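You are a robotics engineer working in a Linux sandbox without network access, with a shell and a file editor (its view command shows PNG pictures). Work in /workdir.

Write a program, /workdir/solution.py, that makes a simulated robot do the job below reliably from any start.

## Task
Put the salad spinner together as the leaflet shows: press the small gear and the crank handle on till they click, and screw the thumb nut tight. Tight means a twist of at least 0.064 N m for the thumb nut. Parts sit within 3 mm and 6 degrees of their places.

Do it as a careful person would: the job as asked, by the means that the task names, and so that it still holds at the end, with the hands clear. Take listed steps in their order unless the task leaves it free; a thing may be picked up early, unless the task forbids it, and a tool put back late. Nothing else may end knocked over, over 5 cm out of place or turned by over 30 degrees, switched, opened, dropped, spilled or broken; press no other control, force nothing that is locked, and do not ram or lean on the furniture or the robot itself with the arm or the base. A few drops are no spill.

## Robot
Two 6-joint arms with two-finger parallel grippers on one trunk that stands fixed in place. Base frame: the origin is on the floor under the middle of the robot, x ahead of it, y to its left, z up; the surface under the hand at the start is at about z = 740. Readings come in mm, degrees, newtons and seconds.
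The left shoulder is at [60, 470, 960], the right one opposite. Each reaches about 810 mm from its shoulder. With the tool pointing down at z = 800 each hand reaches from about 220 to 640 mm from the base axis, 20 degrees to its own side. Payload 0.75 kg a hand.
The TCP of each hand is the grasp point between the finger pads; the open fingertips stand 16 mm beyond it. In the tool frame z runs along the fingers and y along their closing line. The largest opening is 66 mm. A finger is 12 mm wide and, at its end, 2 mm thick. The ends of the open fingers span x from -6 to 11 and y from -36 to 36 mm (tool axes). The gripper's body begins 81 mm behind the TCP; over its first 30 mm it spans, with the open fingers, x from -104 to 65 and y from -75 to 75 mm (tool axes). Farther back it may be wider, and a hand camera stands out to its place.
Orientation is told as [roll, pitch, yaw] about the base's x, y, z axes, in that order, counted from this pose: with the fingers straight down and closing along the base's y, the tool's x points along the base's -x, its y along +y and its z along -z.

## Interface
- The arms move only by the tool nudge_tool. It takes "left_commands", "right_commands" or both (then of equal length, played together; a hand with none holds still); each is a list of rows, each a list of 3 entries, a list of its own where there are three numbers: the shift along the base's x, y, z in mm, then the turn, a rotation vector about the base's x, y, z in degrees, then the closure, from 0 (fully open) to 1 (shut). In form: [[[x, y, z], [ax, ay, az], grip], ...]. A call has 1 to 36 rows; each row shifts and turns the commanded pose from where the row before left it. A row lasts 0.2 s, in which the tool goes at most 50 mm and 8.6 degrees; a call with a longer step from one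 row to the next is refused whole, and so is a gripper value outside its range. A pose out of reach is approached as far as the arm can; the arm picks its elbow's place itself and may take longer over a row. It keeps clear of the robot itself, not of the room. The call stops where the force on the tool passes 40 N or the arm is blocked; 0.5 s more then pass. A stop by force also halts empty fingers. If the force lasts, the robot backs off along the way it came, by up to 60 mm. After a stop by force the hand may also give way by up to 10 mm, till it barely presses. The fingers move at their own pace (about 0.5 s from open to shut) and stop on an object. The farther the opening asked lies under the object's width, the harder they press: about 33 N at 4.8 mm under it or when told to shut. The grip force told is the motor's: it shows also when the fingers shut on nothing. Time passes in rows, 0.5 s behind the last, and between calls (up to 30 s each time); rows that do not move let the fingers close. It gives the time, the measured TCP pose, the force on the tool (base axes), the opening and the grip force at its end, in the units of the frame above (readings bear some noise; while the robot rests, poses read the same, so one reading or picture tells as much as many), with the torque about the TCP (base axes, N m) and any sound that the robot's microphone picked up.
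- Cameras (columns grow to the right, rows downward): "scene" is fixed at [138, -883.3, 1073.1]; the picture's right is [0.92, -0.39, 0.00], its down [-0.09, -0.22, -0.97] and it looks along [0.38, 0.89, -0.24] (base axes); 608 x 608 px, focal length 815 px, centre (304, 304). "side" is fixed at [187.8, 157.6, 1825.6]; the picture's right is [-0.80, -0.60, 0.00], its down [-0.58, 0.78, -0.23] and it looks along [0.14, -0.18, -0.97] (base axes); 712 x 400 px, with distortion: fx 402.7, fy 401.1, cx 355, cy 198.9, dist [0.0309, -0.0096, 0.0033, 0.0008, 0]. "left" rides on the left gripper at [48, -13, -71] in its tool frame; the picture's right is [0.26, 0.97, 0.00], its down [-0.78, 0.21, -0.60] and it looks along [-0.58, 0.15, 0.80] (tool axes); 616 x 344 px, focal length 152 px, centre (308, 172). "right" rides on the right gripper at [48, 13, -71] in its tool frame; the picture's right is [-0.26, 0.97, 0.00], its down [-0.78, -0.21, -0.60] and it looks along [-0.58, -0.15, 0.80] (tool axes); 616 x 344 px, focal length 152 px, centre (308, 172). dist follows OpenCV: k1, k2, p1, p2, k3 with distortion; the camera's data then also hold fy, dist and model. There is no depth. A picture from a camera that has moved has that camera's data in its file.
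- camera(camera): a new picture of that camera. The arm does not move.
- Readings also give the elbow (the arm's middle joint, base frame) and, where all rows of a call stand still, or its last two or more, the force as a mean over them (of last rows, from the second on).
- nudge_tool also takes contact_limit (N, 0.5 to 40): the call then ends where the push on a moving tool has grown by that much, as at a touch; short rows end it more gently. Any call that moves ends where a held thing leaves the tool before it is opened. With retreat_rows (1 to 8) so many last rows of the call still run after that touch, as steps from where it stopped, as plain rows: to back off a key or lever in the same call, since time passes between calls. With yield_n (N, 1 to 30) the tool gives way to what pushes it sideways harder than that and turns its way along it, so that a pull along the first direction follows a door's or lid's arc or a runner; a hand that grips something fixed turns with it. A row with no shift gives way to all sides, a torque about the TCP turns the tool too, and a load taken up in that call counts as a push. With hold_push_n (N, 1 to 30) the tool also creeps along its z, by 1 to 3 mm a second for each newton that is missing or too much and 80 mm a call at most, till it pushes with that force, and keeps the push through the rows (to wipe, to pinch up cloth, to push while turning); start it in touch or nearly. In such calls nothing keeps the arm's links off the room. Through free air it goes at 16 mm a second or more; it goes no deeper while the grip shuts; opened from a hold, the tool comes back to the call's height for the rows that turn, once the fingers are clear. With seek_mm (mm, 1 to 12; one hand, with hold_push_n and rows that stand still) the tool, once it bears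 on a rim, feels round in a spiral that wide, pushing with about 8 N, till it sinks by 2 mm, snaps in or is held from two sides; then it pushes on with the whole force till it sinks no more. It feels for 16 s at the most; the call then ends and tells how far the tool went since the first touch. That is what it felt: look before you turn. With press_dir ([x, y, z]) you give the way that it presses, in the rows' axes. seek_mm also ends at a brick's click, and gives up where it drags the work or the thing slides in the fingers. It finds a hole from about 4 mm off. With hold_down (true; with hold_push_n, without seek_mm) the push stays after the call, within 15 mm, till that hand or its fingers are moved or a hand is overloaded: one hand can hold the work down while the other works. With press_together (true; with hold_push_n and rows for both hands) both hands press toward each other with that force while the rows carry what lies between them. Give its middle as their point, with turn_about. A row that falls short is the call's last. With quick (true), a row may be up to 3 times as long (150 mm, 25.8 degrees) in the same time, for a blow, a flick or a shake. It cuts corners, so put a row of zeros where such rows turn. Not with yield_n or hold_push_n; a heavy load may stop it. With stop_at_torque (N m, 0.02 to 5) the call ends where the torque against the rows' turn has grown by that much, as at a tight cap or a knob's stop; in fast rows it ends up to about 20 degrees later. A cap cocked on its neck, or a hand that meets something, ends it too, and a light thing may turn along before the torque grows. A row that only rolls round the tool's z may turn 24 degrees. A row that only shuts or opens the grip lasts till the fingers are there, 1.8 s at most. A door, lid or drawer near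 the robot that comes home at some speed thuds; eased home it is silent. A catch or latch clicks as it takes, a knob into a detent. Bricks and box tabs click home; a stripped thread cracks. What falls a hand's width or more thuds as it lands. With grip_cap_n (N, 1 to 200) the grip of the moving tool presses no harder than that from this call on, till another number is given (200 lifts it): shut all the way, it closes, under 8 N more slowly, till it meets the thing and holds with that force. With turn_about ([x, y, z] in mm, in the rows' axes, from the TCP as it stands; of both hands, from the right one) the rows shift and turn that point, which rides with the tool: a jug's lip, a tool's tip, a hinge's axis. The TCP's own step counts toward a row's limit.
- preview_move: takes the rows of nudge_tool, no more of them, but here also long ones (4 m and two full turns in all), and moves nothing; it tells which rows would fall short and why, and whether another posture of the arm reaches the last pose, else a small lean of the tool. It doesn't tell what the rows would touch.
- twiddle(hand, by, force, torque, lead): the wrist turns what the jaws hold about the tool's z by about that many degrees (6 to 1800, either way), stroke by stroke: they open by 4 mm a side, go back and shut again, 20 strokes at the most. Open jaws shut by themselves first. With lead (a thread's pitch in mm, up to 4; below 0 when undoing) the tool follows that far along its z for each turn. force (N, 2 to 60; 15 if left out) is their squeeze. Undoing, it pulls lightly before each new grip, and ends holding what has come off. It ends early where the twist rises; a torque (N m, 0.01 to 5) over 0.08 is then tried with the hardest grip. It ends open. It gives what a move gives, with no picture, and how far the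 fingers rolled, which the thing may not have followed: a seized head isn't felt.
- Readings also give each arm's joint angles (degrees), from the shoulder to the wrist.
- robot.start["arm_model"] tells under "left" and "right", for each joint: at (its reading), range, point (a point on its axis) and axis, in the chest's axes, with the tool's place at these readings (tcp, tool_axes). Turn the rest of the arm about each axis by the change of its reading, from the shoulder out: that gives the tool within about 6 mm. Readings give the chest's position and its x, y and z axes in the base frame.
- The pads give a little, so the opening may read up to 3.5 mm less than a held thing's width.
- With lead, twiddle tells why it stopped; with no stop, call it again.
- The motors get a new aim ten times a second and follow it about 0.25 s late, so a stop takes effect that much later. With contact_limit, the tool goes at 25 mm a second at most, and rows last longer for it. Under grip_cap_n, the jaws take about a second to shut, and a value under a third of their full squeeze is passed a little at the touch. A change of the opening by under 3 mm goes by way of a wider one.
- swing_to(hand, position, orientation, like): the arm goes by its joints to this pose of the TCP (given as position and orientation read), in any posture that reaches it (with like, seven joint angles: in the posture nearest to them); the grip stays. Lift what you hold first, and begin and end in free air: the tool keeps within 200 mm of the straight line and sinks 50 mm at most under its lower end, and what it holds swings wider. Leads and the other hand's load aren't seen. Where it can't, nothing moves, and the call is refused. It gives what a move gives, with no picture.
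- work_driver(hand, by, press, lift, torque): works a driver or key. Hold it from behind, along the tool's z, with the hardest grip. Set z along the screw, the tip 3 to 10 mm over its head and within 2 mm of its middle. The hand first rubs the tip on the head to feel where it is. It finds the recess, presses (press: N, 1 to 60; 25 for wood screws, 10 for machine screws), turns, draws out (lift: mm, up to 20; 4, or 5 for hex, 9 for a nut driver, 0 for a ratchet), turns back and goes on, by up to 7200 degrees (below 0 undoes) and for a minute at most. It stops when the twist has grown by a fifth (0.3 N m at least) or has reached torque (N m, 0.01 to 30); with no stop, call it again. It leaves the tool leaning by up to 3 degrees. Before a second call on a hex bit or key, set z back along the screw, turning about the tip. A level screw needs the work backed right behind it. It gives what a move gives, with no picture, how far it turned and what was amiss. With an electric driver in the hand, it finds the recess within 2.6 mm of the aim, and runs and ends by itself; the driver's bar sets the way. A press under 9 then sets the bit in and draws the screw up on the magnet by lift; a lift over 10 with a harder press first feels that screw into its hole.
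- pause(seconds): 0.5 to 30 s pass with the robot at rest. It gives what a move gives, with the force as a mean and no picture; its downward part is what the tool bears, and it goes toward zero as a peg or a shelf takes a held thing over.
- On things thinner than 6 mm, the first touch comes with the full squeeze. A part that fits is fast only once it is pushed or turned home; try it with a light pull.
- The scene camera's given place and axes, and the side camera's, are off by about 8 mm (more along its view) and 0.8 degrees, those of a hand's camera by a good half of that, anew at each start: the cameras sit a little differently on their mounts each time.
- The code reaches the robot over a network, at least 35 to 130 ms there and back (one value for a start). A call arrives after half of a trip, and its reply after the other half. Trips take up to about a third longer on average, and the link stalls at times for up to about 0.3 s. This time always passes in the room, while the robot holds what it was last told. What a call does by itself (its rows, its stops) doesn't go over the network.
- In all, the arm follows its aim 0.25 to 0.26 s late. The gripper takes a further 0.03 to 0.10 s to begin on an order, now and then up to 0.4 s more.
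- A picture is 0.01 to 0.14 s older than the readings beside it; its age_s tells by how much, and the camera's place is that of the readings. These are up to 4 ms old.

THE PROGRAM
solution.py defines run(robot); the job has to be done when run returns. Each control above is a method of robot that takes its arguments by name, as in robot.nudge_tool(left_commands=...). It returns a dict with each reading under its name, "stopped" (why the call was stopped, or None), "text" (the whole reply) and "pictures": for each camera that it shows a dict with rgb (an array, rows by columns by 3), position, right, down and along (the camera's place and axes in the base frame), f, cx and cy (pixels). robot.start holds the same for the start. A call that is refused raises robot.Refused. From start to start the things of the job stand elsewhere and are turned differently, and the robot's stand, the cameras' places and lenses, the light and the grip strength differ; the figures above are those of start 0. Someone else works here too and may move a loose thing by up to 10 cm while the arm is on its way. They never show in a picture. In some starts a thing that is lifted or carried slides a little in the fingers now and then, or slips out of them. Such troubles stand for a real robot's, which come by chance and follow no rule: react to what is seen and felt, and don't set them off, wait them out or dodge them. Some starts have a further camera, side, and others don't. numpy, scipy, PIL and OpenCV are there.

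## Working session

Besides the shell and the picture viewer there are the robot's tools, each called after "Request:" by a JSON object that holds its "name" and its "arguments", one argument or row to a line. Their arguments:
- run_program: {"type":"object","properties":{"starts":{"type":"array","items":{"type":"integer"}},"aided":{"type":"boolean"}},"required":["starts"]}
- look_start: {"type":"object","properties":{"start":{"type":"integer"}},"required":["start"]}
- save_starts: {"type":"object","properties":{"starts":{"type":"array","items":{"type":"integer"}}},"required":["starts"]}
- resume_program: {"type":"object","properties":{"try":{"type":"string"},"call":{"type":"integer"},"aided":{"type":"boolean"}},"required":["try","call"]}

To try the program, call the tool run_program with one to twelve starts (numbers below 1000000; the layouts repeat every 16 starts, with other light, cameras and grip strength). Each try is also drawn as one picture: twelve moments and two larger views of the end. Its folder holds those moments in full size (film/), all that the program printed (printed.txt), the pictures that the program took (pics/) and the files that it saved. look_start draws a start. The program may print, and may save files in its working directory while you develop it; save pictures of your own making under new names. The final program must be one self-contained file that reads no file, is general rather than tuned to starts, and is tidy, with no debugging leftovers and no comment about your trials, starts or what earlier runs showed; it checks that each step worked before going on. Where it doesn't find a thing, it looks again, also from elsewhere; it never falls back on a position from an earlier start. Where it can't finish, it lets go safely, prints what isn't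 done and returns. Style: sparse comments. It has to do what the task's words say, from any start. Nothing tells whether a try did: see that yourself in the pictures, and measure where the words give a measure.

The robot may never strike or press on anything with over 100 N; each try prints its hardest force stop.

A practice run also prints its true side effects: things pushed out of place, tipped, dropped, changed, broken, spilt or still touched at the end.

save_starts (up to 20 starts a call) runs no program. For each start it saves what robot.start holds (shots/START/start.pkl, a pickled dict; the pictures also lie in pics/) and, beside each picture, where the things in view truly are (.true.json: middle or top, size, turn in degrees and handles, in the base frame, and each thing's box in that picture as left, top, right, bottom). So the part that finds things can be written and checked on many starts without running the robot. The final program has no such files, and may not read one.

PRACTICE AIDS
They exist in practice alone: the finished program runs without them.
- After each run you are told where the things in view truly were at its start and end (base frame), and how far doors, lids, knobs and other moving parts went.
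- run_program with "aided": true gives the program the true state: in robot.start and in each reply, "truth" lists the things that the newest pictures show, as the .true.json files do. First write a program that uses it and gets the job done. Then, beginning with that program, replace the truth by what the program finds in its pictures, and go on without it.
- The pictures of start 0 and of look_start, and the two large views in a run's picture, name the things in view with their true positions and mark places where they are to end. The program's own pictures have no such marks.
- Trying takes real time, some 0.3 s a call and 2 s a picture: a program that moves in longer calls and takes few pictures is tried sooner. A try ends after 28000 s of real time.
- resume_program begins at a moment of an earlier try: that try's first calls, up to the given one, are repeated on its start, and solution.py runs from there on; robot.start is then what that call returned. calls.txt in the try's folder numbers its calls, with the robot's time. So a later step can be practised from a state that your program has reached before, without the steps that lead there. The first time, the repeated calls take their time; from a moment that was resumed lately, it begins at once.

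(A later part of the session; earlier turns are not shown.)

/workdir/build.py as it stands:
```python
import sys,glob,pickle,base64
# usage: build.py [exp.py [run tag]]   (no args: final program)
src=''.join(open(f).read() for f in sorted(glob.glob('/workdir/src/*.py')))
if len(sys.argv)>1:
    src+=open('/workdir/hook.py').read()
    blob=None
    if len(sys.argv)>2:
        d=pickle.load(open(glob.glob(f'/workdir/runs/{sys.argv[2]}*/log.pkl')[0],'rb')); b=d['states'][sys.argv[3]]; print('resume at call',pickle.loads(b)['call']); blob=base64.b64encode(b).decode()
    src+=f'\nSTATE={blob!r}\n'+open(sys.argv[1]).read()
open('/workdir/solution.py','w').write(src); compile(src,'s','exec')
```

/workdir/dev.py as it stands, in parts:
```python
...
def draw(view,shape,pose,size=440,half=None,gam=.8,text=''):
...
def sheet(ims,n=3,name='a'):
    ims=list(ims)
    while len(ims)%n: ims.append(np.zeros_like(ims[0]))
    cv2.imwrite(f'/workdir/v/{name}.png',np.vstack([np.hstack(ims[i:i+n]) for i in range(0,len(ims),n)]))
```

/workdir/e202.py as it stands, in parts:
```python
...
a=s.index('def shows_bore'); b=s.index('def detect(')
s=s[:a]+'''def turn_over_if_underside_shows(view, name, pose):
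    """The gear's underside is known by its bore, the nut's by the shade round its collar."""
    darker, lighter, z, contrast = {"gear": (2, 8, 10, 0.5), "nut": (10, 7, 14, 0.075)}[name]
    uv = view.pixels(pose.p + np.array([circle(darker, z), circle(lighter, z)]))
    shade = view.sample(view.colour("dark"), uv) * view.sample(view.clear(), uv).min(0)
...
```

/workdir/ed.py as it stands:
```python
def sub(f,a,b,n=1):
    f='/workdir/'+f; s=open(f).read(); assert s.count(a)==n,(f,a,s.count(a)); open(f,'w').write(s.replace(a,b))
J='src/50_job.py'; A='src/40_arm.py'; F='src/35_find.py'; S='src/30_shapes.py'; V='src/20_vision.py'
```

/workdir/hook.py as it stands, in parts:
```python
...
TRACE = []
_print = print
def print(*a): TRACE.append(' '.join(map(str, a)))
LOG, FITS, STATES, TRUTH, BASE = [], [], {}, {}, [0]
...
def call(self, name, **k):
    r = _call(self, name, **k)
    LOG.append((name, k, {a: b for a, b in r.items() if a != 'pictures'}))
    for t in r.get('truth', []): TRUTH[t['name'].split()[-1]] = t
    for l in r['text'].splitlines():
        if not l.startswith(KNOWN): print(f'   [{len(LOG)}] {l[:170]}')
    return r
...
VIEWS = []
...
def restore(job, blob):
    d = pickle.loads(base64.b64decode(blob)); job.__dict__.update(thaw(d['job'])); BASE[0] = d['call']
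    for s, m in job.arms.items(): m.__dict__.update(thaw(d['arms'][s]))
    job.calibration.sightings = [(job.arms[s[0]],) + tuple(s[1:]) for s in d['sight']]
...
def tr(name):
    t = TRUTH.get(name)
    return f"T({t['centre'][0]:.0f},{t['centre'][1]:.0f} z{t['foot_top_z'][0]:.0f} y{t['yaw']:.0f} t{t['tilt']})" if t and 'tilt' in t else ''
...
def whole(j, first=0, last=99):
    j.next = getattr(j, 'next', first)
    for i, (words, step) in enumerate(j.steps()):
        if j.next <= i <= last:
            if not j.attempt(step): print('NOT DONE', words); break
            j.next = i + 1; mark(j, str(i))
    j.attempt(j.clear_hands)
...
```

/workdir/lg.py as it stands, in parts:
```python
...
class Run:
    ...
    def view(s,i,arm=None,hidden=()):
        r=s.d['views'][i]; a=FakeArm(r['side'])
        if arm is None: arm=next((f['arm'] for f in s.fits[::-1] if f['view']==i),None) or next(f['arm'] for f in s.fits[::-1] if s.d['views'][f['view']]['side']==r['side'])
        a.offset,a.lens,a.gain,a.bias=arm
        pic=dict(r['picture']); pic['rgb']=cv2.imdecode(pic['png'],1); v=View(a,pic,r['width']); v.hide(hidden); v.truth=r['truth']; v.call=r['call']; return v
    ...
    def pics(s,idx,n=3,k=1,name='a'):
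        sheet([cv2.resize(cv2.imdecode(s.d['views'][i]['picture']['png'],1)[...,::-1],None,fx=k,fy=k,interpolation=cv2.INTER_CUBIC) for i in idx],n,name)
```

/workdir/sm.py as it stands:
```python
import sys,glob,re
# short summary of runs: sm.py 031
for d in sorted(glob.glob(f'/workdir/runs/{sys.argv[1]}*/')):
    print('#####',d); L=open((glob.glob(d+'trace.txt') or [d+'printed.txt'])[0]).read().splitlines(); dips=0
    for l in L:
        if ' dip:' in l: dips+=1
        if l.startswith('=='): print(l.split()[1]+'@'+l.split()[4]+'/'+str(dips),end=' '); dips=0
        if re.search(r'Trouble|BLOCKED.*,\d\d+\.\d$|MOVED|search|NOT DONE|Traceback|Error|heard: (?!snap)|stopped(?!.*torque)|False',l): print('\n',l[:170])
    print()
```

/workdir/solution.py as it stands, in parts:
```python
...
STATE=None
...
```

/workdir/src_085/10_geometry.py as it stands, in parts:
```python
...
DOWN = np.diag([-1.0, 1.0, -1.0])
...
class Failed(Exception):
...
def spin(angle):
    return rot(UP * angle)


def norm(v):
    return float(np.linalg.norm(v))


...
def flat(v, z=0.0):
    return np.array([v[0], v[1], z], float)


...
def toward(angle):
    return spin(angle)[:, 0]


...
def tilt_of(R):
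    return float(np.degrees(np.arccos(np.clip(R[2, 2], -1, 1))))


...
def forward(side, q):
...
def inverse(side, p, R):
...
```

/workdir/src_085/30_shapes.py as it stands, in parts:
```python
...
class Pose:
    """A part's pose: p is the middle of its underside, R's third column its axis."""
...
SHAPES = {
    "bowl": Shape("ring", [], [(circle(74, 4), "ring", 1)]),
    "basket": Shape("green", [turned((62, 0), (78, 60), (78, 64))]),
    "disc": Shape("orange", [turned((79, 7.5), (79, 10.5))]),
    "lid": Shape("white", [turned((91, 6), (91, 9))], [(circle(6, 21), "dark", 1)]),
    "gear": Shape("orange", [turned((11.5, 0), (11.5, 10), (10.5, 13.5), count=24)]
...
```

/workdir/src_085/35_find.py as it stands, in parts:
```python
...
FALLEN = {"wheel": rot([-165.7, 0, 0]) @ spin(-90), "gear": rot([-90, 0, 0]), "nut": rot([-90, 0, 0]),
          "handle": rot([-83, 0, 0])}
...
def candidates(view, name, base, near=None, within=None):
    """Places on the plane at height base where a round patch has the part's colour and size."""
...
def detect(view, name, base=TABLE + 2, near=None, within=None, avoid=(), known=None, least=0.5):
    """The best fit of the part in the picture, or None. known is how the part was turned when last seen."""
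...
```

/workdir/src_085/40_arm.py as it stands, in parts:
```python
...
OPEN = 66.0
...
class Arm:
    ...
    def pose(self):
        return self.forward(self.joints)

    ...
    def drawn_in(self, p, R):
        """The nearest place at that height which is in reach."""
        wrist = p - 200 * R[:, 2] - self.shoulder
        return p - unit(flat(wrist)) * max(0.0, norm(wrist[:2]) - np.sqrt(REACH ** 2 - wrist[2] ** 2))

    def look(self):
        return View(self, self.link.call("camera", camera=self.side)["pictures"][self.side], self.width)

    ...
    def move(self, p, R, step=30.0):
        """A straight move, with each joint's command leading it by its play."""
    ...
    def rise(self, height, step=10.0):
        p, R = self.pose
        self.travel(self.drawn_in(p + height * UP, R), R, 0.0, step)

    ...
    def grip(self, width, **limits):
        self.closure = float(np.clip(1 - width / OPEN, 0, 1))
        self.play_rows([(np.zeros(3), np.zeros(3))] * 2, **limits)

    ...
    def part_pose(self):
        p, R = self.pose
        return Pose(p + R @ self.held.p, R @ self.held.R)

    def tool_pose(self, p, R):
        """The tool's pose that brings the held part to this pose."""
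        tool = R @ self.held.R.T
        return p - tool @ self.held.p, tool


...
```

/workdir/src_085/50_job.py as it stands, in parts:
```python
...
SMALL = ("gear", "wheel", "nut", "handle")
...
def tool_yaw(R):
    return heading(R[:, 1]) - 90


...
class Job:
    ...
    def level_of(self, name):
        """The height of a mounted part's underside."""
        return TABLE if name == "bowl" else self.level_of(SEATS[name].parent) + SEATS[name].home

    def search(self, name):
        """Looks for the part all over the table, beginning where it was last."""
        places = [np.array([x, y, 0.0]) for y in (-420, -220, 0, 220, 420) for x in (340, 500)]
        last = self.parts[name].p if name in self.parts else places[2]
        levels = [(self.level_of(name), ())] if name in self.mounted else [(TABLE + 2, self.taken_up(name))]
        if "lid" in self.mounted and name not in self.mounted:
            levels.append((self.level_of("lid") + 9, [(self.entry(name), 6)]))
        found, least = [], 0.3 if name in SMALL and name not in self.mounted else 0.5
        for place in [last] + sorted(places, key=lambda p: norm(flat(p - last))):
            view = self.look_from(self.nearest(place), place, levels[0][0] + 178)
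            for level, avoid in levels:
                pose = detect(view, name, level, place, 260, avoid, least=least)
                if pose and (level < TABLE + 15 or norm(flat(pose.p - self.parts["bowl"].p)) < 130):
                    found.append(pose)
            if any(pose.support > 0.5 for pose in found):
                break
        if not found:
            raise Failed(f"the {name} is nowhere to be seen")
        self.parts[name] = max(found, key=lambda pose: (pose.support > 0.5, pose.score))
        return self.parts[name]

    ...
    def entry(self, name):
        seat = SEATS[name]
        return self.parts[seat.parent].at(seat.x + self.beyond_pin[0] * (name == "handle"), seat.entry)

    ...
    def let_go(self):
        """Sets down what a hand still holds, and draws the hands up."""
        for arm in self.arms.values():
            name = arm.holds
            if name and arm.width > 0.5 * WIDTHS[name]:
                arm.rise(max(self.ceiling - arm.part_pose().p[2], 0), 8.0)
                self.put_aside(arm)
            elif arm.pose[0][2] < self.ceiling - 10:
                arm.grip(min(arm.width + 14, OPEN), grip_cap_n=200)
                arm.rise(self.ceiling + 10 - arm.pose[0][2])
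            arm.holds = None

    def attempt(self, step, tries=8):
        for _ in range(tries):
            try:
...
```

```bash
cd /workdir && python3 sm.py 089 | grep -v '^$' | cut -c1-200
```

```text
##### /workdir/runs/089_start294/
0@21/0 1@70/0 2@112/1 3@149/1 4@194/1 5@194/0 6@236/1 7@272/1 8@307/1 9@373/0 10@373/0 11@409/1 
##### /workdir/runs/089_start295/
0@21/0 1@91/0 2@134/1 3@171/1 4@210/1 5@210/0 6@251/1 7@292/1 8@329/1 9@389/0 10@389/0 11@430/1 
##### /workdir/runs/089_start296/
0@21/0 1@65/0 2@109/1 3@148/1 4@191/1 5@191/0 6@246/2 7@288/1 8@325/1 9@389/0 10@389/0 11@424/1 
##### /workdir/runs/089_start297/
0@21/0 1@93/0 2@133/1 3@168/1 4@208/1 5@208/0 6@261/3 7@298/1 8@331/1 9@390/0 10@390/0 11@423/1 
##### /workdir/runs/089_start298/
0@21/0 1@70/0 2@108/1 3@145/1 4@184/1 5@184/0 6@215/1 7@253/1 8@286/1 9@351/0 10@351/0 11@389/1 
##### /workdir/runs/089_start299/
0@21/0 1@42/0 2@83/1 3@117/1 4@156/1 5@156/0 6@216/1 7@258/1 8@294/1 9@351/0 10@351/0 11@390/1 
##### /workdir/runs/089_start300/
0@21/0 
  55 search: bowl (480.7,-53.3,740.4 y0 t0.4 s1.00/151) T(481,-56 z740 y75 t0)
1@75/0 2@119/1 3@156/1 4@197/1 5@197/0 6@228/1 7@268/1 8@300/1 9@360/0 10@360/0 11@395/1 
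##### /workdir/runs/089_start301/
  21 review: MOVED bowl514.5,107.5,741.8 basket357.8,460.6,743.9 disc512.5,357.2,743.9 lid423.5,-111.3,743.0 wheel367.6,-268.0,741.6 gear298.5,-43.7,742.2 nut536.6,-241.7,
0@21/0 1@69/0 2@107/1 3@142/1 4@184/1 5@184/0 6@217/1 7@248/1 8@280/1 9@338/0 10@338/0 11@380/1 
##### /workdir/runs/089_start302/
0@22/0 
  64 lower: BLOCKED 1.9,0.9,12.1
1@68/0 2@108/1 3@145/1 4@187/1 5@187/0 6@220/1 7@256/1 8@290/1 9@356/0 10@356/0 11@392/1 
##### /workdir/runs/089_start303/
0@21/0 1@72/0 2@110/1 3@145/1 4@187/1 5@187/0 6@224/1 7@263/1 8@297/1 9@355/0 10@355/0 11@392/1 
##### /workdir/runs/089_start304/
0@21/0 1@111/0 2@154/1 3@189/1 4@227/1 5@227/0 6@256/1 
 Trouble: the wheel sits askew in the fingers.
7@318/1 8@352/1 9@413/0 10@413/0 11@449/1 
##### /workdir/runs/089_start305/
0@21/0 1@70/0 2@110/1 3@146/1 4@189/1 5@189/0 6@222/1 7@257/1 8@287/1 9@345/0 10@345/0 11@385/1 
```

```bash
cd /workdir; cat > t117.py <<'E'
from lg import *
np.set_printoptions(precision=0,suppress=True)
r=Run('086_start194'); T=np.array([305.,-38,742]); ims=[]
for i in list(range(78,92))+list(range(93,106)):
    v=r.view(i); place=v.p*[1,1,0]
    c=candidates(v,'handle',742,place,260)
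    p=detect(v,'handle',742,place,260,[(np.array([362,28,0.]),85)],least=0.3)
    print(i,v.arm.side[0],v.p,[(a[:2].tolist().__class__(map(int,a[:2])),round(s,2)) for a,s in c], None if p is None else (p.p,round(p.support,2),round(p.score,2),round(tilt_of(p.R))))
    if norm(flat(v.p-T))<260 and len(ims)<10:
        ims.append(draw(v,SHAPES['handle'],Pose(np.array([314.1,-39.6,751.5]),spin(171+0)@FALLEN['handle']),250,text=str(i)))
sheet(ims,5,'a')
E
python3 t117.py | cut -c1-250
```

```text
78 r [ 301. -105.  934.] [([310, -60], 0.8), ([304, -12], 0.36), ([314, -42], 0.27)] (array([314., -40., 752.]), 1.0, 0.72, 83)
79 r [326. -27. 916.] [([372, -55], 0.57), ([280, 50], 0.53), ([310, -63], 0.53), ([352, -51], 0.5)] (array([310., -59., 742.]), 0.33, 0.18, 0)
80 r [ 294. -226.  810.] [] None
81 r [ 295. -225.  921.] [([391, 23], 0.38), ([409, 21], 0.31)] None
82 r [ 340. -222.  918.] [] None
83 r [ 340. -417.  925.] [([267, -467], 0.36)] (array([ 267., -466.,  742.]), 0.33, 0.12, 0)
84 r [ 498. -221.  914.] [([358, 21], 0.35)] None
85 l [342.   0. 913.] [([278, -23], 0.55), ([390, -97], 0.54), ([414, -13], 0.43)] (array([392., -92., 742.]), 0.33, 0.18, 0)
86 r [ 498. -416.  915.] [([713, -555], 0.43)] (array([ 705., -555.,  742.]), 0.43, 0.19, 0)
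87 l [499.   1. 911.] [([444, -32], 0.42)] None
88 l [341. 219. 928.] [([417, 65], 0.45), ([281, -22], 0.4), ([305, 69], 0.36)] None
89 l [498. 222. 914.] [([419, 66], 0.4)] None
90 l [342. 415. 931.] [([269, 576], 0.37), ([267, 594], 0.36), ([267, 618], 0.35)] None
91 l [498. 421. 916.] [] None
93 r [ 704. -555.  919.] [] None
94 r [ 500. -421.  929.] [([708, -552], 0.45)] (array([ 703., -553.,  742.]), 0.5, 0.22, 0)
95 r [ 339. -419.  928.] [([266, -471], 0.36)] (array([ 267., -472.,  742.]), 0.43, 0.15, 0)
96 r [ 499. -222.  911.] [([357, 21], 0.36)] None
97 r [ 338. -221.  926.] [([460, 36], 0.42), ([450, 18], 0.33)] (array([459.,  40., 742.]), 0.44, 0.18, 0)
98 l [501.   1. 907.] [] None
99 l [340.  -1. 927.] [([387, -90], 0.56), ([279, -22], 0.56), ([411, -10], 0.42), ([277, -4], 0.4)] (array([282., -21., 742.]), 0.39, 0.22, 0)
100 l [501. 223. 921.] [([420, 66], 0.38)] None
101 l [340. 219. 927.] [([278, -31], 0.46), ([416, 64], 0.42), ([286, -13], 0.38), ([292, 12], 0.34)] (array([279., -37., 742.]), 0.42, 0.19, 0)
102 l [500. 419. 916.] [] None
103 l [340. 420. 928.] [([268, 610], 0.39), ([268, 634], 0.38), ([268, 590], 0.36)] None
104 r [278. -24. 814.] [([305, -54], 0.8), ([519, -42], 0.28)] (array([527., -43., 743.]), 0.33, 0.09, 0)
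105 r [283. -21. 920.] [([309, -54], 0.84), ([381, -36], 0.68), ([403, -40], 0.63), ([315, 11], 0.48)] (array([314., -40., 752.]), 1.0, 0.75, 83)
```

View /workdir/v/a.png

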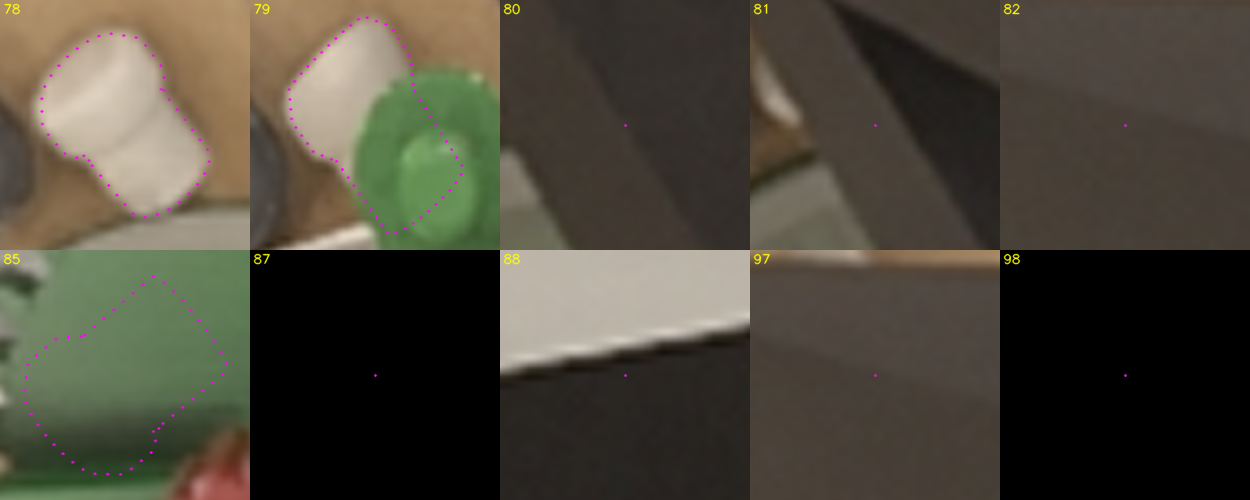

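```bash
cd /workdir && cat > e204.py <<'E'
from ed import *
sub(J,'''    def search(self, name):
        """Looks for the part all over the table, beginning where it was last."""
        places = [np.array([x, y, 0.0]) for y in (-420, -220, 0, 220, 420) for x in (340, 500)]
        last = self.parts[name].p if name in self.parts else places[2]
''','''    def search(self, name, last=None):
        """Looks for the part all over the table and round the spinner, beginning where it was last."""
        places = [np.array([x, y, 0.0]) for y in (-420, -220, 0, 220, 420) for x in (340, 500)]
        if last is None:
            last = self.parts[name].p if name in self.parts else places[2]
''')
sub(J,'''            levels.append((self.level_of("lid") + 9, [(self.entry(name), 6)]))
''','''            levels.append((self.level_of("lid") + 9, [(self.entry(name), 6)]))
            places += [self.parts["lid"].p + 125 * toward(a) for a in range(30, 360, 60)]
''')
sub(J,'''        """Sets down what a hand still holds, and draws the hands up."""''','''        """Sets down what a hand still holds, draws the hands up, and looks for a small part that one has lost."""''')
sub(J,'''                arm.rise(self.ceiling + 10 - arm.pose[0][2])
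            arm.holds = None
''','''                arm.rise(self.ceiling + 10 - arm.pose[0][2])
            lost, arm.holds = arm.holds, None
            if lost in SMALL:
                self.search(lost, arm.part_pose().p)
''')
E
python3 e204.py && cat > x24.py <<'E'
def run(robot):
    for t in robot.start.get('truth', []): TRUTH[t['name'].split()[-1]] = t
    j=Job(robot)
    if STATE: restore(j,STATE)
    try: go(j)
    except Exception: print(traceback.format_exc()); _print('CRASH')
    dump()
DROPS = []; RNG = []
_carry = Job.carry
def carry(j, arm, p, Q):
    name = arm.holds
    if name in DROPS and traceback.extract_stack()[-2].name == 'put_on':
        DROPS.remove(name)
        tool, R = arm.tool_pose(p, Q); p0, R0 = arm.pose
        h = tool[2] + max(j.ceiling - p[2], 0); a = arm.drawn_in(flat(p0, h), R0); b = arm.drawn_in(flat(tool, h), R)
        r = RNG[0].uniform(135, 165); L = norm(b - a)
        d = next((d for d in range(int(L)) if norm(flat(a + (b - a) * d / L - j.parts['lid'].p)) < r), 0)
        def at(d):
            t = min(d / L, 1); q0, q1 = arm.inverse(a, R0), arm.inverse(b, R)
            return a + (b - a) * t, arm.forward(q0 + (q1 - q0) * t)[1]
        arm.move(a, R0, 25.0)
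        arm.move(*at(d), 25.0)
        arm.closure = 1 - (arm.width + 10) / OPEN
        arm.move(*at(d + 40), 25.0)
        j.link.call('pause', seconds=1.0); arm.grip(0); arm.look()
        print(f'Trouble DROP {name} d{norm(flat(np.array(TRUTH[name]["centre"]) - TRUTH["bowl"]["centre"])):.0f} {tr(name)}')
        raise Failed('left')
    return _carry(j, arm, p, Q)
Job.carry = carry
def go(j):
    RNG.append(np.random.default_rng(int(abs(j.link.reading['right_position'][0] * 10 + j.link.reading['left_ft_force'][0] * 1000))))
    if not STATE: DROPS.extend(SMALL)
    whole(j)
def dump():
    open('trace.txt', 'w').write('\n'.join(TRACE) + '\n'); _print([l[8:50] for l in TRACE if l.startswith(('Trouble', 'NOT')) and l != 'Trouble: left.' and 'DROP' not in l])
    pickle.dump(dict(log=LOG, fits=FITS, views=VIEWS, states=STATES), open('log.pkl', 'wb'))
E
grep -n "search" hook.py; python3 build.py x24.py
```

```text
79:after(Job, 'search', lambda j, r, n: f'{n} {ps(r)} {tr(n)}')
```

```bash
cd /workdir && sed -i "s/after(Job, 'search', lambda j, r, n: /after(Job, 'search', lambda j, r, n, last=None: /" hook.py && python3 build.py x24.py
```

```text
(no output)
```

Request:
{"name": "run_program", "arguments": {
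  "starts": [306,307,308,309,310,311,312,313],
  "aided": true
}}

```text
start 306: the program ran to its end; ended at 3235 s after 2301 calls; force stops 2, the hardest at 42 N; side effects: none; picture: runs/090_start306/film.png
truly, at the start (base frame, mm): spinner bowl middle [555.0, 84.0, 783.0], turned -99.0 degrees; spinner basket middle [423.0, 420.0, 776.0], turned -88.0 degrees; drive disc middle [580.0, 321.0, 766.0], turned -88.0 degrees; spinner lid middle [552.0, -160.0, 771.0], turned -90.0 degrees; crank wheel middle [388.0, -316.0, 762.0], turned -17.0 degrees; small gear middle [364.0, 28.0, 747.0], turned -134.0 degrees; thumb nut middle [291.0, -64.0, 747.0], turned 3.0 degrees; crank handle middle [290.0, -222.0, 755.0], turned -102.0 degrees; grey parts tray middle [500.0, 373.0, 746.0], turned -88.0 degrees; black parts tray middle [490.0, -205.0, 746.0], turned -90.0 degrees
truly, at the end (base frame, mm): spinner bowl middle [369.0, 32.0, 783.0], turned -92.0 degrees; spinner basket middle [369.0, 33.0, 781.0], turned -98.0 degrees; drive disc middle [370.0, 33.0, 829.0], turned -82.0 degrees; spinner lid middle [370.0, 34.0, 847.0], turned -122.0 degrees; crank wheel middle [336.0, -15.0, 859.0], turned -137.0 degrees; small gear middle [370.0, 33.0, 848.0], turned -99.0 degrees; thumb nut middle [343.0, -9.0, 870.0], turned 31.0 degrees; crank handle middle [132.0, -99.0, 61.0], turned -82.0 degrees; grey parts tray middle [500.0, 373.0, 746.0], turned -88.0 degrees; black parts tray middle [490.0, -205.0, 746.0], turned -90.0 degrees; green napkin middle [498.0, -536.0, 758.0]
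[' the handle could not be gripped.', ' stopped in row 3 (right hand): the force ', ' the handle could not be gripped.', ' the handle could not be gripped.', ' stopped in row 3 (right hand): the force ', ' the handle could not be gripped.', ' the handle could not be gripped.', ' press the crank handle on']

start 307: the program ran to its end; ended at 490 s after 432 calls; force stops 0; side effects: none; picture: runs/090_start307/film.png
truly, at the start (base frame, mm): spinner bowl middle [445.0, 73.0, 783.0], turned -105.0 degrees; spinner basket middle [426.0, 444.0, 776.0], turned -98.0 degrees; drive disc middle [562.0, 318.0, 766.0], turned -98.0 degrees; spinner lid middle [552.0, -160.0, 771.0], turned -90.0 degrees; crank wheel middle [377.0, -290.0, 762.0], turned 84.0 degrees; small gear middle [423.0, -117.0, 751.0], turned 126.0 degrees; thumb nut middle [516.0, -333.0, 751.0], turned -117.0 degrees; crank handle middle [560.0, -287.0, 759.0], turned 79.0 degrees; black parts tray middle [490.0, -205.0, 746.0], turned -90.0 degrees; grey parts tray middle [493.0, 384.0, 746.0], turned -98.0 degrees; green napkin middle [497.0, -536.0, 758.0]
truly, at the end (base frame, mm): spinner bowl middle [359.0, 29.0, 783.0], turned -107.0 degrees; spinner basket middle [360.0, 29.0, 781.0], turned -152.0 degrees; drive disc middle [359.0, 30.0, 829.0], turned -134.0 degrees; spinner lid middle [360.0, 31.0, 847.0], turned -123.0 degrees; crank wheel middle [326.0, -19.0, 859.0], turned -127.0 degrees; small gear middle [359.0, 30.0, 848.0], turned 114.0 degrees; thumb nut middle [332.0, -11.0, 870.0], turned -92.0 degrees; crank handle middle [303.0, -50.0, 878.0], turned 59.0 degrees; grey parts tray middle [493.0, 384.0, 746.0], turned -98.0 degrees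; black parts tray middle [493.0, -198.0, 746.0], turned -91.0 degrees; green napkin middle [497.0, -536.0, 758.0]
[]

start 308: the program ran to its end; ended at 862 s after 662 calls; force stops 0; side effects: none; picture: runs/090_start308/film.png
truly, at the start (base frame, mm): spinner bowl middle [420.0, -29.0, 783.0], turned 83.0 degrees; spinner basket middle [429.0, 288.0, 776.0], turned -89.0 degrees; drive disc middle [584.0, 187.0, 766.0], turned -89.0 degrees; spinner lid middle [552.0, -310.0, 771.0], turned -90.0 degrees; crank wheel middle [372.0, -429.0, 762.0], turned 149.0 degrees; small gear middle [306.0, -170.0, 747.0], turned -55.0 degrees; thumb nut middle [422.0, -301.0, 751.0], turned -22.0 degrees; crank handle middle [334.0, -263.0, 759.0], turned -91.0 degrees; black parts tray middle [490.0, -355.0, 746.0], turned -90.0 degrees; grey parts tray middle [505.0, 240.0, 746.0], turned -89.0 degrees
truly, at the end (base frame, mm): spinner bowl middle [362.0, -2.0, 783.0], turned 88.0 degrees; spinner basket middle [363.0, -2.0, 781.0], turned -108.0 degrees; drive disc middle [362.0, -3.0, 829.0], turned -114.0 degrees; spinner lid middle [361.0, -3.0, 847.0], turned -132.0 degrees; crank wheel middle [321.0, -48.0, 859.0], turned -130.0 degrees; small gear middle [362.0, -3.0, 848.0], turned -118.0 degrees; thumb nut middle [327.0, -41.0, 870.0], turned 4.0 degrees; crank handle middle [297.0, -78.0, 878.0], turned -16.0 degrees; black parts tray middle [490.0, -355.0, 746.0], turned -90.0 degrees; grey parts tray middle [505.0, 240.0, 746.0], turned -89.0 degrees
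[' the handle could not be gripped.', ' the handle could not be gripped.', ' the handle could not be gripped.', ' the handle sits askew in the fingers.', ' the handle has fallen over.']

start 309: the program ran to its end; ended at 912 s after 748 calls; force stops 0; side effects: none; picture: runs/090_start309/film.png
truly, at the start (base frame, mm): spinner bowl middle [515.0, -15.0, 783.0], turned -90.0 degrees; spinner basket middle [440.0, 305.0, 776.0], turned -93.0 degrees; drive disc middle [586.0, 192.0, 766.0], turned -93.0 degrees; spinner lid middle [552.0, -260.0, 771.0], turned -90.0 degrees; crank wheel middle [382.0, -359.0, 762.0], turned -7.0 degrees; small gear middle [365.0, 42.0, 747.0], turned 97.0 degrees; thumb nut middle [377.0, -127.0, 747.0], turned 94.0 degrees; crank handle middle [333.0, -274.0, 759.0], turned 179.0 degrees; black parts tray middle [490.0, -305.0, 746.0], turned -90.0 degrees; grey parts tray middle [511.0, 251.0, 746.0], turned -93.0 degrees
truly, at the end (base frame, mm): spinner bowl middle [410.0, 35.0, 783.0], turned -139.0 degrees; spinner basket middle [410.0, 35.0, 781.0], turned -174.0 degrees; drive disc middle [410.0, 36.0, 829.0], turned -139.0 degrees; spinner lid middle [411.0, 36.0, 847.0], turned -156.0 degrees; crank wheel middle [356.0, 10.0, 859.0], turned -147.0 degrees; small gear middle [410.0, 36.0, 848.0], turned 13.0 degrees; thumb nut middle [364.0, 15.0, 870.0], turned 12.0 degrees; crank handle middle [546.0, -136.0, 751.0], turned -89.0 degrees; black parts tray middle [489.0, -305.0, 746.0], turned -90.0 degrees; grey parts tray middle [513.0, 254.0, 746.0], turned -94.0 degrees; green napkin middle [497.0, -636.0, 758.0]
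[' the nut has fallen over.', ' the handle could not be gripped.', ' the handle could not be gripped.', ' the handle could not be gripped.', ' the handle could not be gripped.', ' the handle could not be gripped.', ' the handle could not be gripped.', ' the handle could not be gripped.', ' press the crank handle on']

start 310: the program ran to its end; ended at 572 s after 493 calls; force stops 0; side effects: none; picture: runs/090_start310/film.png
truly, at the start (base frame, mm): spinner bowl middle [438.0, 41.0, 783.0], turned -95.0 degrees; spinner basket middle [481.0, 384.0, 776.0], turned -93.0 degrees; drive disc middle [628.0, 270.0, 766.0], turned -93.0 degrees; spinner lid middle [612.0, -194.0, 772.0], turned -179.0 degrees; crank wheel middle [548.0, -439.0, 759.0], turned 70.0 degrees; small gear middle [413.0, -134.0, 751.0], turned 110.0 degrees; thumb nut middle [470.0, -276.0, 751.0], turned 93.0 degrees; crank handle middle [489.0, -140.0, 759.0], turned 122.0 degrees; grey parts tray middle [553.0, 330.0, 746.0], turned -93.0 degrees; black parts tray middle [544.0, -255.0, 746.0], turned -90.0 degrees
truly, at the end (base frame, mm): spinner bowl middle [395.0, -7.0, 783.0], turned -96.0 degrees; spinner basket middle [394.0, -7.0, 781.0], turned -136.0 degrees; drive disc middle [394.0, -7.0, 829.0], turned -132.0 degrees; spinner lid middle [394.0, -8.0, 847.0], turned -139.0 degrees; crank wheel middle [349.0, -48.0, 859.0], turned -138.0 degrees; small gear middle [394.0, -7.0, 848.0], turned 64.0 degrees; thumb nut middle [355.0, -42.0, 870.0], turned 124.0 degrees; crank handle middle [320.0, -74.0, 878.0], turned 41.0 degrees; black parts tray middle [545.0, -255.0, 746.0], turned -90.0 degrees; grey parts tray middle [553.0, 330.0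, 746.0], turned -93.0 degrees; green napkin middle [547.0, -586.0, 758.0]
[]

start 311: the program ran to its end; ended at 658 s after 551 calls; force stops 0; side effects: none; picture: runs/090_start311/film.png
truly, at the start (base frame, mm): spinner bowl middle [519.0, 132.0, 783.0], turned -84.0 degrees; spinner basket middle [428.0, 493.0, 776.0], turned -93.0 degrees; drive disc middle [574.0, 379.0, 766.0], turned -93.0 degrees; spinner lid middle [553.0, -98.0, 771.0], turned -92.0 degrees; crank wheel middle [390.0, -200.0, 762.0], turned 84.0 degrees; small gear middle [320.0, 231.0, 747.0], turned -152.0 degrees; thumb nut middle [347.0, -80.0, 751.0], turned 165.0 degrees; crank handle middle [604.0, -217.0, 759.0], turned 73.0 degrees; black parts tray middle [490.0, -141.0, 746.0], turned -92.0 degrees; grey parts tray middle [500.0, 439.0, 746.0], turned -93.0 degrees
truly, at the end (base frame, mm): spinner bowl middle [358.0, 104.0, 783.0], turned -86.0 degrees; spinner basket middle [358.0, 103.0, 781.0], turned -146.0 degrees; drive disc middle [359.0, 104.0, 829.0], turned -58.0 degrees; spinner lid middle [359.0, 105.0, 847.0], turned -120.0 degrees; crank wheel middle [329.0, 53.0, 859.0], turned -123.0 degrees; small gear middle [359.0, 104.0, 848.0], turned -132.0 degrees; thumb nut middle [334.0, 61.0, 870.0], turned -114.0 degrees; crank handle middle [308.0, 20.0, 878.0], turned 142.0 degrees; black parts tray middle [491.0, -139.0, 746.0], turned -92.0 degrees; grey parts tray middle [500.0, 439.0, 746.0], turned -93.0 degrees; green napkin middle [498.0, -486.0, 758.0]
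[' the nut has fallen over.']

start 312: the program ran to its end; ended at 676 s after 559 calls; force stops 0; side effects: none; picture: runs/090_start312/film.png
truly, at the start (base frame, mm): spinner bowl middle [522.0, -18.0, 783.0], turned -84.0 degrees; spinner basket middle [434.0, 330.0, 776.0], turned -91.0 degrees; drive disc middle [585.0, 223.0, 766.0], turned -91.0 degrees; spinner lid middle [540.0, -243.0, 771.0], turned -86.0 degrees; crank wheel middle [370.0, -371.0, 762.0], turned -131.0 degrees; small gear middle [370.0, 37.0, 747.0], turned 30.0 degrees; thumb nut middle [547.0, -378.0, 751.0], turned -62.0 degrees; crank handle middle [477.0, -377.0, 759.0], turned -174.0 degrees; black parts tray middle [481.0, -291.0, 746.0], turned -86.0 degrees; grey parts tray middle [508.0, 279.0, 746.0], turned -91.0 degrees; green napkin middle [497.0, -636.0, 758.0]
truly, at the end (base frame, mm): spinner bowl middle [386.0, -5.0, 783.0], turned -86.0 degrees; spinner basket middle [387.0, -6.0, 781.0], turned -130.0 degrees; drive disc middle [386.0, -6.0, 829.0], turned -133.0 degrees; spinner lid middle [385.0, -6.0, 847.0], turned -140.0 degrees; crank wheel middle [339.0, -44.0, 859.0], turned -144.0 degrees; small gear middle [386.0, -6.0, 848.0], turned 99.0 degrees; thumb nut middle [346.0, -39.0, 870.0], turned 0.0 degrees; crank handle middle [308.0, -67.0, 878.0], turned 104.0 degrees; black parts tray middle [482.0, -291.0, 746.0], turned -87.0 degrees; grey parts tray middle [508.0, 279.0, 746.0], turned -91.0 degrees; green napkin middle [497.0, -636.0, 758.0]
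[' the nut has fallen over.']

start 313: the program ran to its end; ended at 949 s after 730 calls; force stops 0; side effects: none; picture: runs/090_start313/film.png
truly, at the start (base frame, mm): spinner bowl middle [465.0, 35.0, 783.0], turned -90.0 degrees; spinner basket middle [377.0, 353.0, 776.0], turned -93.0 degrees; drive disc middle [525.0, 240.0, 766.0], turned -93.0 degrees; spinner lid middle [516.0, -257.0, 771.0], turned 138.0 degrees; crank wheel middle [313.0, -335.0, 762.0], turned 134.0 degrees; small gear middle [505.0, -88.0, 747.0], turned -100.0 degrees; thumb nut middle [286.0, 12.0, 747.0], turned 60.0 degrees; crank handle middle [286.0, -138.0, 759.0], turned 164.0 degrees; black parts tray middle [440.0, -255.0, 746.0], turned -90.0 degrees; grey parts tray middle [450.0, 299.0, 746.0], turned -93.0 degrees
truly, at the end (base frame, mm): spinner bowl middle [372.0, 8.0, 783.0], turned -87.0 degrees; spinner basket middle [372.0, 8.0, 781.0], turned -126.0 degrees; drive disc middle [373.0, 8.0, 829.0], turned -120.0 degrees; spinner lid middle [374.0, 8.0, 847.0], turned -131.0 degrees; crank wheel middle [334.0, -36.0, 859.0], turned -137.0 degrees; small gear middle [373.0, 8.0, 848.0], turned -157.0 degrees; thumb nut middle [340.0, -30.0, 870.0], turned 75.0 degrees; crank handle middle [306.0, -63.0, 878.0], turned -98.0 degrees; black parts tray middle [390.0, -237.0, 746.0], turned -110.0 degrees; grey parts tray middle [450.0, 299.0, 746.0], turned -93.0 degrees; green napkin middle [447.0, -586.0, 758.0]
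[' the gear could not be gripped.', ' the gear has fallen over.', ' the gear has fallen over.']
```

```bash
cd /workdir; grep -h "DROP" runs/090_*/trace.txt | cut -c14-80 | paste - - - - | sed 's/T(//g'; echo; sed -n '/DROP handle/,$p' runs/090_start306/trace.txt | cut -c1-140 | head -24; echo; sed -n '/DROP handle/,$p' runs/090_start309/trace.txt | cut -c1-140 | head -40
```

```text
gear d153 372,-128 z744 y-146 t0)	wheel d138 348,-112 z744 y-93 t8)	nut d137 425,-96 z744 y98 t0)	handle d263 132,-99 z46 y-82 t180)
gear d157 424,-115 z744 y125 t0)	wheel d146 347,-118 z744 y179 t7)	nut d157 399,-124 z744 y-132 t0)	handle d152 379,-122 z744 y106 t0)
gear d138 393,-136 z740 y-65 t0)	wheel d138 336,-139 z740 y-138 t0)	nut d149 372,-150 z740 y-4 t0)	handle d215 335,-215 z740 y-60 t60)
gear d144 382,-139 z739 y97 t23)	wheel d156 347,-153 z739 y-85 t16)	nut d109 379,-103 z740 y-94 t180)	handle d218 546,-136 z733 y-89 t83)
gear d149 410,-155 z744 y105 t0)	wheel d147 397,-154 z744 y-178 t7)	nut d143 412,-149 z744 y109 t0)	handle d153 481,-134 z744 y123 t0)
gear d156 369,259 z740 y-141 t0)	wheel d151 355,-48 z741 y-134 t12)	nut d158 381,-53 z744 y12 t180)	handle d163 393,-59 z744 y100 t0)
gear d157 378,-161 z742 y47 t19)	wheel d173 349,-174 z739 y-133 t9)	nut d349 428,-350 z738 y4 t90)	handle d237 352,-240 z737 y-169 t83)
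gear d173 492,-119 z743 y-106 t19)	wheel d146 289,-114 z744 y-166 t0)	nut d149 322,-133 z744 y44 t0)	handle d148 308,-126 z744 y-147 t0)

Trouble DROP handle d263 T(132,-99 z46 y-82 t180)
Trouble: left.
 497 search: handle (328.0,-86.5,742.0 y-0 t0.0 s0.42/10) T(132,-99 z46 y-82 t180)
 556 search: handle (287.3,7.3,829.0 y-0 t0.0 s0.45/18) T(132,-99 z46 y-82 t180)
 623 search: handle (318.3,-50.4,742.0 y-0 t0.0 s0.46/13) T(132,-99 z46 y-82 t180)
 675 search: handle (705.9,-550.1,741.9 y-0 t0.0 s0.54/13) T(132,-99 z46 y-82 t180)
 721 search: handle (269.2,51.8,742.3 y0 t0.0 s0.42/17) T(132,-99 z46 y-82 t180)
 784 search: handle (325.9,-82.0,742.0 y-0 t0.0 s0.44/11) T(132,-99 z46 y-82 t180)
 842 search: handle (331.8,-89.7,742.0 y-0 t0.0 s0.42/11) T(132,-99 z46 y-82 t180)
Trouble: the handle could not be gripped.
 901 search: handle (287.4,7.1,828.9 y0 t0.0 s0.40/17) T(132,-99 z46 y-82 t180)
 969 search: handle (320.8,-52.3,742.1 y-0 t0.0 s0.43/12) T(132,-99 z46 y-82 t180)
   [971] stopped in row 3 (right hand): the force on the tool passed its limit at 42 N (the readings are from after the stop); the commanded
Trouble: stopped in row 3 (right hand): the force on the tool passed its limit at 42 N (the readings are from after the stop); the commanded
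 1029 search: handle (272.5,81.5,742.0 y-0 t0.0 s0.46/13) T(132,-99 z46 y-82 t180)
 1089 search: handle (706.1,-550.6,742.0 y-0 t0.0 s0.52/11) T(132,-99 z46 y-82 t180)
 1135 search: handle (274.3,76.2,742.1 y0 t0.0 s0.40/14) T(132,-99 z46 y-82 t180)
 1147 search: handle (330.2,-70.9,742.1 y-0 t0.0 s0.52/13) T(132,-99 z46 y-82 t180)
 1202 search: handle (289.9,13.8,828.8 y-0 t0.0 s0.49/20) T(132,-99 z46 y-82 t180)
 1269 search: handle (289.4,14.7,828.7 y-0 t0.0 s0.38/16) T(132,-99 z46 y-82 t180)
Trouble: the handle could not be gripped.
 1271 inspect: wheel (340.5,-10.0,839.3 y-144 t0.2 s0.66/160) T(328,-15 z841 y-144 t0)
 1336 search: handle (270.6,79.8,741.6 y-0 t0.0 s0.38/12) T(132,-99 z46 y-82 t180)
 1398 search: handle (271.4,74.8,741.8 y-0 t0.0 s0.45/15) T(132,-99 z46 y-82 t180)

Trouble DROP handle d218 T(546,-136 z733 y-89 t83)
Trouble: left.
 555 search: handle (542.1,-139.1,751.3 y-85 t83.0 s0.93/25) T(546,-136 z733 y-89 t83)
 557 inspect: wheel (377.7,14.4,839.4 y-146 t0.4 s0.68/154) T(356,10 z841 y-147 t0)
 563 search: handle (542.8,-141.0,751.0 y-81 t83.0 s0.92/36) T(546,-136 z733 y-89 t83)
 568 search: handle (542.4,-140.5,751.0 y-82 t83.0 s1.00/39) T(546,-136 z733 y-89 t83)
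 573 search: handle (542.9,-140.9,751.0 y-82 t83.0 s0.89/33) T(546,-136 z733 y-89 t83)
 578 search: handle (543.1,-141.0,750.9 y-81 t83.0 s0.92/35) T(546,-136 z733 y-89 t83)
 583 search: handle (543.3,-140.7,750.9 y-82 t83.0 s0.90/35) T(546,-136 z733 y-89 t83)
 588 search: handle (543.0,-141.5,751.0 y-79 t83.0 s0.92/36) T(546,-136 z733 y-89 t83)
Trouble: the handle could not be gripped.
 590 inspect: wheel (377.8,14.1,839.6 y-146 t0.2 s0.70/155) T(356,10 z841 y-147 t0)
 602 search: handle (543.2,-141.1,751.0 y-81 t82.9 s1.00/42) T(546,-136 z733 y-89 t83)
 607 search: handle (543.1,-141.6,750.9 y-80 t83.0 s0.95/36) T(546,-136 z733 y-89 t83)
 612 search: handle (543.1,-141.5,751.0 y-80 t83.0 s0.92/36) T(546,-136 z733 y-89 t83)
Trouble: the handle could not be gripped.
 614 inspect: wheel (377.7,13.8,840.2 y-146 t0.2 s0.68/155) T(356,10 z841 y-147 t0)
 620 search: handle (543.1,-141.0,750.9 y-82 t83.0 s0.95/37) T(546,-136 z733 y-89 t83)
 625 search: handle (542.8,-140.7,751.0 y-81 t83.0 s0.95/37) T(546,-136 z733 y-89 t83)
 634 search: handle (543.1,-140.7,750.9 y-81 t83.0 s0.95/37) T(546,-136 z733 y-89 t83)
Trouble: the handle could not be gripped.
 640 inspect: wheel (378.0,14.3,840.0 y-146 t0.1 s0.71/163) T(356,10 z841 y-147 t0)
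 648 search: handle (542.7,-140.7,750.9 y-81 t83.0 s0.90/35) T(546,-136 z733 y-89 t83)
 653 search: handle (543.0,-141.4,751.0 y-79 t83.0 s0.97/36) T(546,-136 z733 y-89 t83)
 658 search: handle (542.9,-141.4,751.1 y-79 t83.0 s0.89/34) T(546,-136 z733 y-89 t83)
 665 search: handle (542.7,-141.2,750.9 y-82 t83.0 s1.00/41) T(546,-136 z733 y-89 t83)
Trouble: the handle could not be gripped.
 670 search: handle (542.8,-140.7,750.9 y-81 t83.0 s0.92/36) T(546,-136 z733 y-89 t83)
 675 search: handle (542.9,-140.9,751.0 y-81 t83.0 s0.92/36) T(546,-136 z733 y-89 t83)
 680 search: handle (543.3,-140.8,751.0 y-81 t83.0 s0.89/34) T(546,-136 z733 y-89 t83)
 685 search: handle (542.6,-140.8,751.0 y-81 t83.0 s0.92/36) T(546,-136 z733 y-89 t83)
 690 search: handle (543.4,-141.4,750.9 y-80 t83.0 s0.95/36) T(546,-136 z733 y-89 t83)
Trouble: the handle could not be gripped.
 696 inspect: wheel (378.0,13.9,840.0 y-146 t0.2 s0.68/154) T(356,10 z841 y-147 t0)
 704 search: handle (543.0,-140.9,750.9 y-81 t83.0 s0.97/38) T(546,-136 z733 y-89 t83)
 710 search: handle (543.0,-141.7,751.0 y-79 t83.0 s0.90/35) T(546,-136 z733 y-89 t83)
 715 search: handle (543.1,-141.4,751.0 y-80 t83.0 s0.95/37) T(546,-136 z733 y-89 t83)
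 720 search: handle (543.0,-140.9,751.0 y-81 t83.0 s1.00/39) T(546,-136 z733 y-89 t83)
 725 search: handle (542.8,-141.1,751.0 y-81 t83.0 s0.90/35) T(546,-136 z733 y-89 t83)
Trouble: the handle could not be gripped.
```

```bash
cd /workdir && sed -n '/DROP handle/,$p' runs/090_start308/trace.txt | cut -c1-150 | head -24; echo; sed -n '/DROP gear/,/== 6/p' runs/090_start313/trace.txt | cut -c1-150 | head -30
```

```text
Trouble DROP handle d215 T(335,-215 z740 y-60 t60)
Trouble: left.
 450 search: handle (338.5,-233.0,751.5 y3 t83.0 s0.78/40) T(335,-215 z740 y-60 t60)
 452 inspect: wheel (331.8,-41.1,842.2 y-132 t0.2 s0.73/162) T(323,-47 z841 y-131 t0)
 458 search: handle (334.5,-212.1,741.8 y-0 t0.0 s0.66/21) T(335,-215 z740 y-60 t60)
 463 search: handle (334.5,-211.0,741.8 y-0 t0.0 s0.69/24) T(335,-215 z740 y-60 t60)
 470 search: handle (334.7,-211.8,741.8 y-0 t0.0 s0.59/19) T(335,-215 z740 y-60 t60)
 475 search: handle (334.8,-211.1,741.7 y-0 t0.1 s0.69/22) T(335,-215 z740 y-60 t60)
 480 search: handle (334.9,-211.3,741.7 y-0 t0.0 s0.63/22) T(335,-215 z740 y-60 t60)
Trouble: the handle could not be gripped.
 482 inspect: wheel (331.8,-41.4,842.2 y-132 t0.1 s0.72/162) T(323,-47 z841 y-131 t0)
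 488 search: handle (334.9,-210.6,741.8 y-0 t0.0 s0.66/23) T(335,-215 z740 y-60 t60)
 493 search: handle (334.7,-211.3,741.8 y-0 t0.1 s0.67/22) T(335,-215 z740 y-60 t60)
 498 search: handle (334.9,-211.6,742.0 y-0 t0.0 s0.61/20) T(335,-215 z740 y-60 t60)
 503 search: handle (334.6,-211.4,741.8 y-0 t0.0 s0.65/22) T(335,-215 z740 y-60 t60)
 510 search: handle (338.4,-229.1,751.9 y5 t83.0 s0.71/24) T(335,-215 z740 y-60 t60)
Trouble: the handle could not be gripped.
 512 inspect: wheel (331.6,-41.4,842.1 y-132 t0.1 s0.72/163) T(323,-47 z841 y-131 t0)
 518 search: handle (334.3,-211.6,742.0 y0 t0.0 s0.64/21) T(335,-215 z740 y-60 t60)
 523 search: handle (334.6,-211.1,741.8 y-0 t0.0 s0.66/23) T(335,-215 z740 y-60 t60)
 528 search: handle (334.5,-211.0,741.8 y-0 t0.0 s0.68/23) T(335,-215 z740 y-60 t60)
 533 search: handle (334.7,-211.2,741.8 y-0 t0.1 s0.62/21) T(335,-215 z740 y-60 t60)
 538 search: handle (334.7,-211.4,741.8 y-0 t0.0 s0.70/23) T(335,-215 z740 y-60 t60)
 543 search: handle (334.8,-211.5,741.9 y-0 t0.0 s0.71/24) T(335,-215 z740 y-60 t60)

Trouble DROP gear d173 T(492,-119 z743 y-106 t19)
Trouble: left.
 238 search: gear (492.2,-124.5,742.2 y17 t0.0 s0.56/29) T(492,-119 z743 y-106 t19)
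 240 inspect: lid (368.1,-4.0,819.2 y-124 t0.4 s0.95/238) T(369,1 z820 y-123 t0)
 255 search: gear (567.7,-202.3,752.1 y-155 t180.0 s0.62/28) T(567,-195 z741 y99 t166)
 261 search: gear (565.4,-199.7,752.4 y-169 t180.0 s0.60/35) T(567,-195 z741 y99 t166)
 268 search: gear (566.1,-200.5,742.1 y27 t0.0 s0.60/25) T(567,-195 z741 y99 t166)
 276 search: gear (564.4,-201.1,752.4 y-155 t180.0 s0.52/32) T(567,-195 z741 y99 t166)
Trouble: the gear could not be gripped.
 283 search: gear (568.5,-198.2,742.1 y23 t0.0 s0.51/23) T(567,-195 z741 y99 t166)
 294 pick: gear (563.5,-200.5,756.3 y-171 t179.9 s0.52/44) r lean35 q6 -79 str525 w30.8 held 5.4,-0.0,6.9 T(567,-196 z767 y99 t166)
 294 free_place: 512.0,-316.0,744.0
 298 review: MOVED bowl367.8,-3.9,741.4 basket367.5,-3.8,750.3 disc367.9,-3.6,805.2 lid368.1,-4.0,819.2 wheel318.8,-345.8,741.9 gear563.5,-200.5,756.3
 298 free_place: 424.0,-232.0,744.0
 309 push: 0.0 (424.3,-232.5,761.1 y-167 t103.1) T(426,-221 z736 y50 t113) F-3
 316 search: gear (400.0,-207.0,752.7 y-162 t179.9 s0.62/40) T(405,-202 z744 y77 t180)
 318 inspect: lid (369.3,2.9,818.9 y-123 t0.3 s0.95/230) T(370,8 z820 y-122 t0)
 327 pick: gear (400.4,-206.2,755.4 y-162 t179.9 s0.66/59) r lean35 q6 50 str469 w31.2 held 5.5,0.0,7.0 T(405,-203 z768 y78 t178)
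Trouble: the gear has fallen over.
 328 free_place: 420.0,-232.0,744.0
 340 push: 0.0 (420.7,-232.1,759.6 y19 t96.6) T(423,-223 z738 y-151 t98) F-1
 345 search: gear (422.8,-237.5,759.0 y23 t92.0 s0.98/59) T(424,-225 z738 y-156 t90)
 347 inspect: lid (368.8,3.1,819.1 y-124 t0.5 s0.94/236) T(370,8 z820 y-122 t0)
 356 pick: gear (422.9,-236.2,760.2 y24 t90.5 s0.98/64) r lean0 q6 -77 str435 w32.3 held 8.7,0.0,10.3 T(425,-225 z764 y-156 t90)
Trouble: the gear has fallen over.
 357 free_place: 424.0,-232.0,744.0
 368 push: 0.0 (424.6,-232.5,759.3 y-117 t90.0) T(436,-231 z738 y64 t92) F-0
 373 search: gear (425.5,-233.2,758.5 y-117 t90.2 s0.95/40) T(435,-231 z738 y63 t90)
 381 pick: gear (424.7,-231.7,760.2 y-117 t88.3 s0.95/61) r lean35 q6 42 str512 w31.3 held 6.4,0.0,14.2 T(436,-229 z767 y63 t90)
 381 free_place: 424.0,-232.0,744.0
```

```bash
cd /workdir && diff -r src src_085; cat > t118.py <<'E'
from lg import *
np.set_printoptions(precision=0,suppress=True)
r=Run('090_start309'); ims=[]
P=Pose(np.array([542.8,-140.7,751]),spin(-81)@FALLEN['handle'])
idx=[i for i,v in enumerate(r.d['views']) if 556<v['call']<590]
for i in idx:
    v=r.view(i); old=np.array([542.8,-140.7,740.])
    c=candidates(v,'handle',740,old,120)
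    p=detect(v,'handle',740,old,120,known=P.R)
    print(i,v.call,v.arm.side[0],v.p,round(tilt_of(v.R@DOWN)),round(tool_yaw(v.R)),[([int(x) for x in a[:2]],round(s,2)) for a,s in c], None if p is None else (p.p,round(p.support,2),round(tilt_of(p.R))))
low=[i for i in idx if r.view(i).p[2]<860][:6]
r.pics(low,2)
E
python3 t118.py | cut -c1-200
```

```text
diff -r src/50_job.py src_085/50_job.py
225,226c225,226
<     def search(self, name, last=None):
<         """Looks for the part all over the table and round the spinner, beginning where it was last."""
---
>     def search(self, name):
>         """Looks for the part all over the table, beginning where it was last."""
228,229c228
<         if last is None:
<             last = self.parts[name].p if name in self.parts else places[2]
---
>         last = self.parts[name].p if name in self.parts else places[2]
233d231
<             places += [self.parts["lid"].p + 125 * toward(a) for a in range(30, 360, 60)]
820c818
<         """Sets down what a hand still holds, draws the hands up, and looks for a small part that one has lost."""
---
>         """Sets down what a hand still holds, and draws the hands up."""
829,831c827
<             lost, arm.holds = arm.holds, None
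<             if lost in SMALL:
<                 self.search(lost, arm.part_pose().p)
---
>             arm.holds = NoneTraceback (most recent call last):
  File "/workdir/t118.py", line 10, in <module>
    print(i,v.call,v.arm.side[0],v.p,round(tilt_of(v.R@DOWN)),round(tool_yaw(v.R)),[([int(x) for x in a[:2]],round(s,2)) for a,s in c], None if p is None else (p.p,round(p.support,2),round(tilt_of(p.R))))
                                                                    ^^^^^^^^
NameError: name 'tool_yaw' is not defined
```

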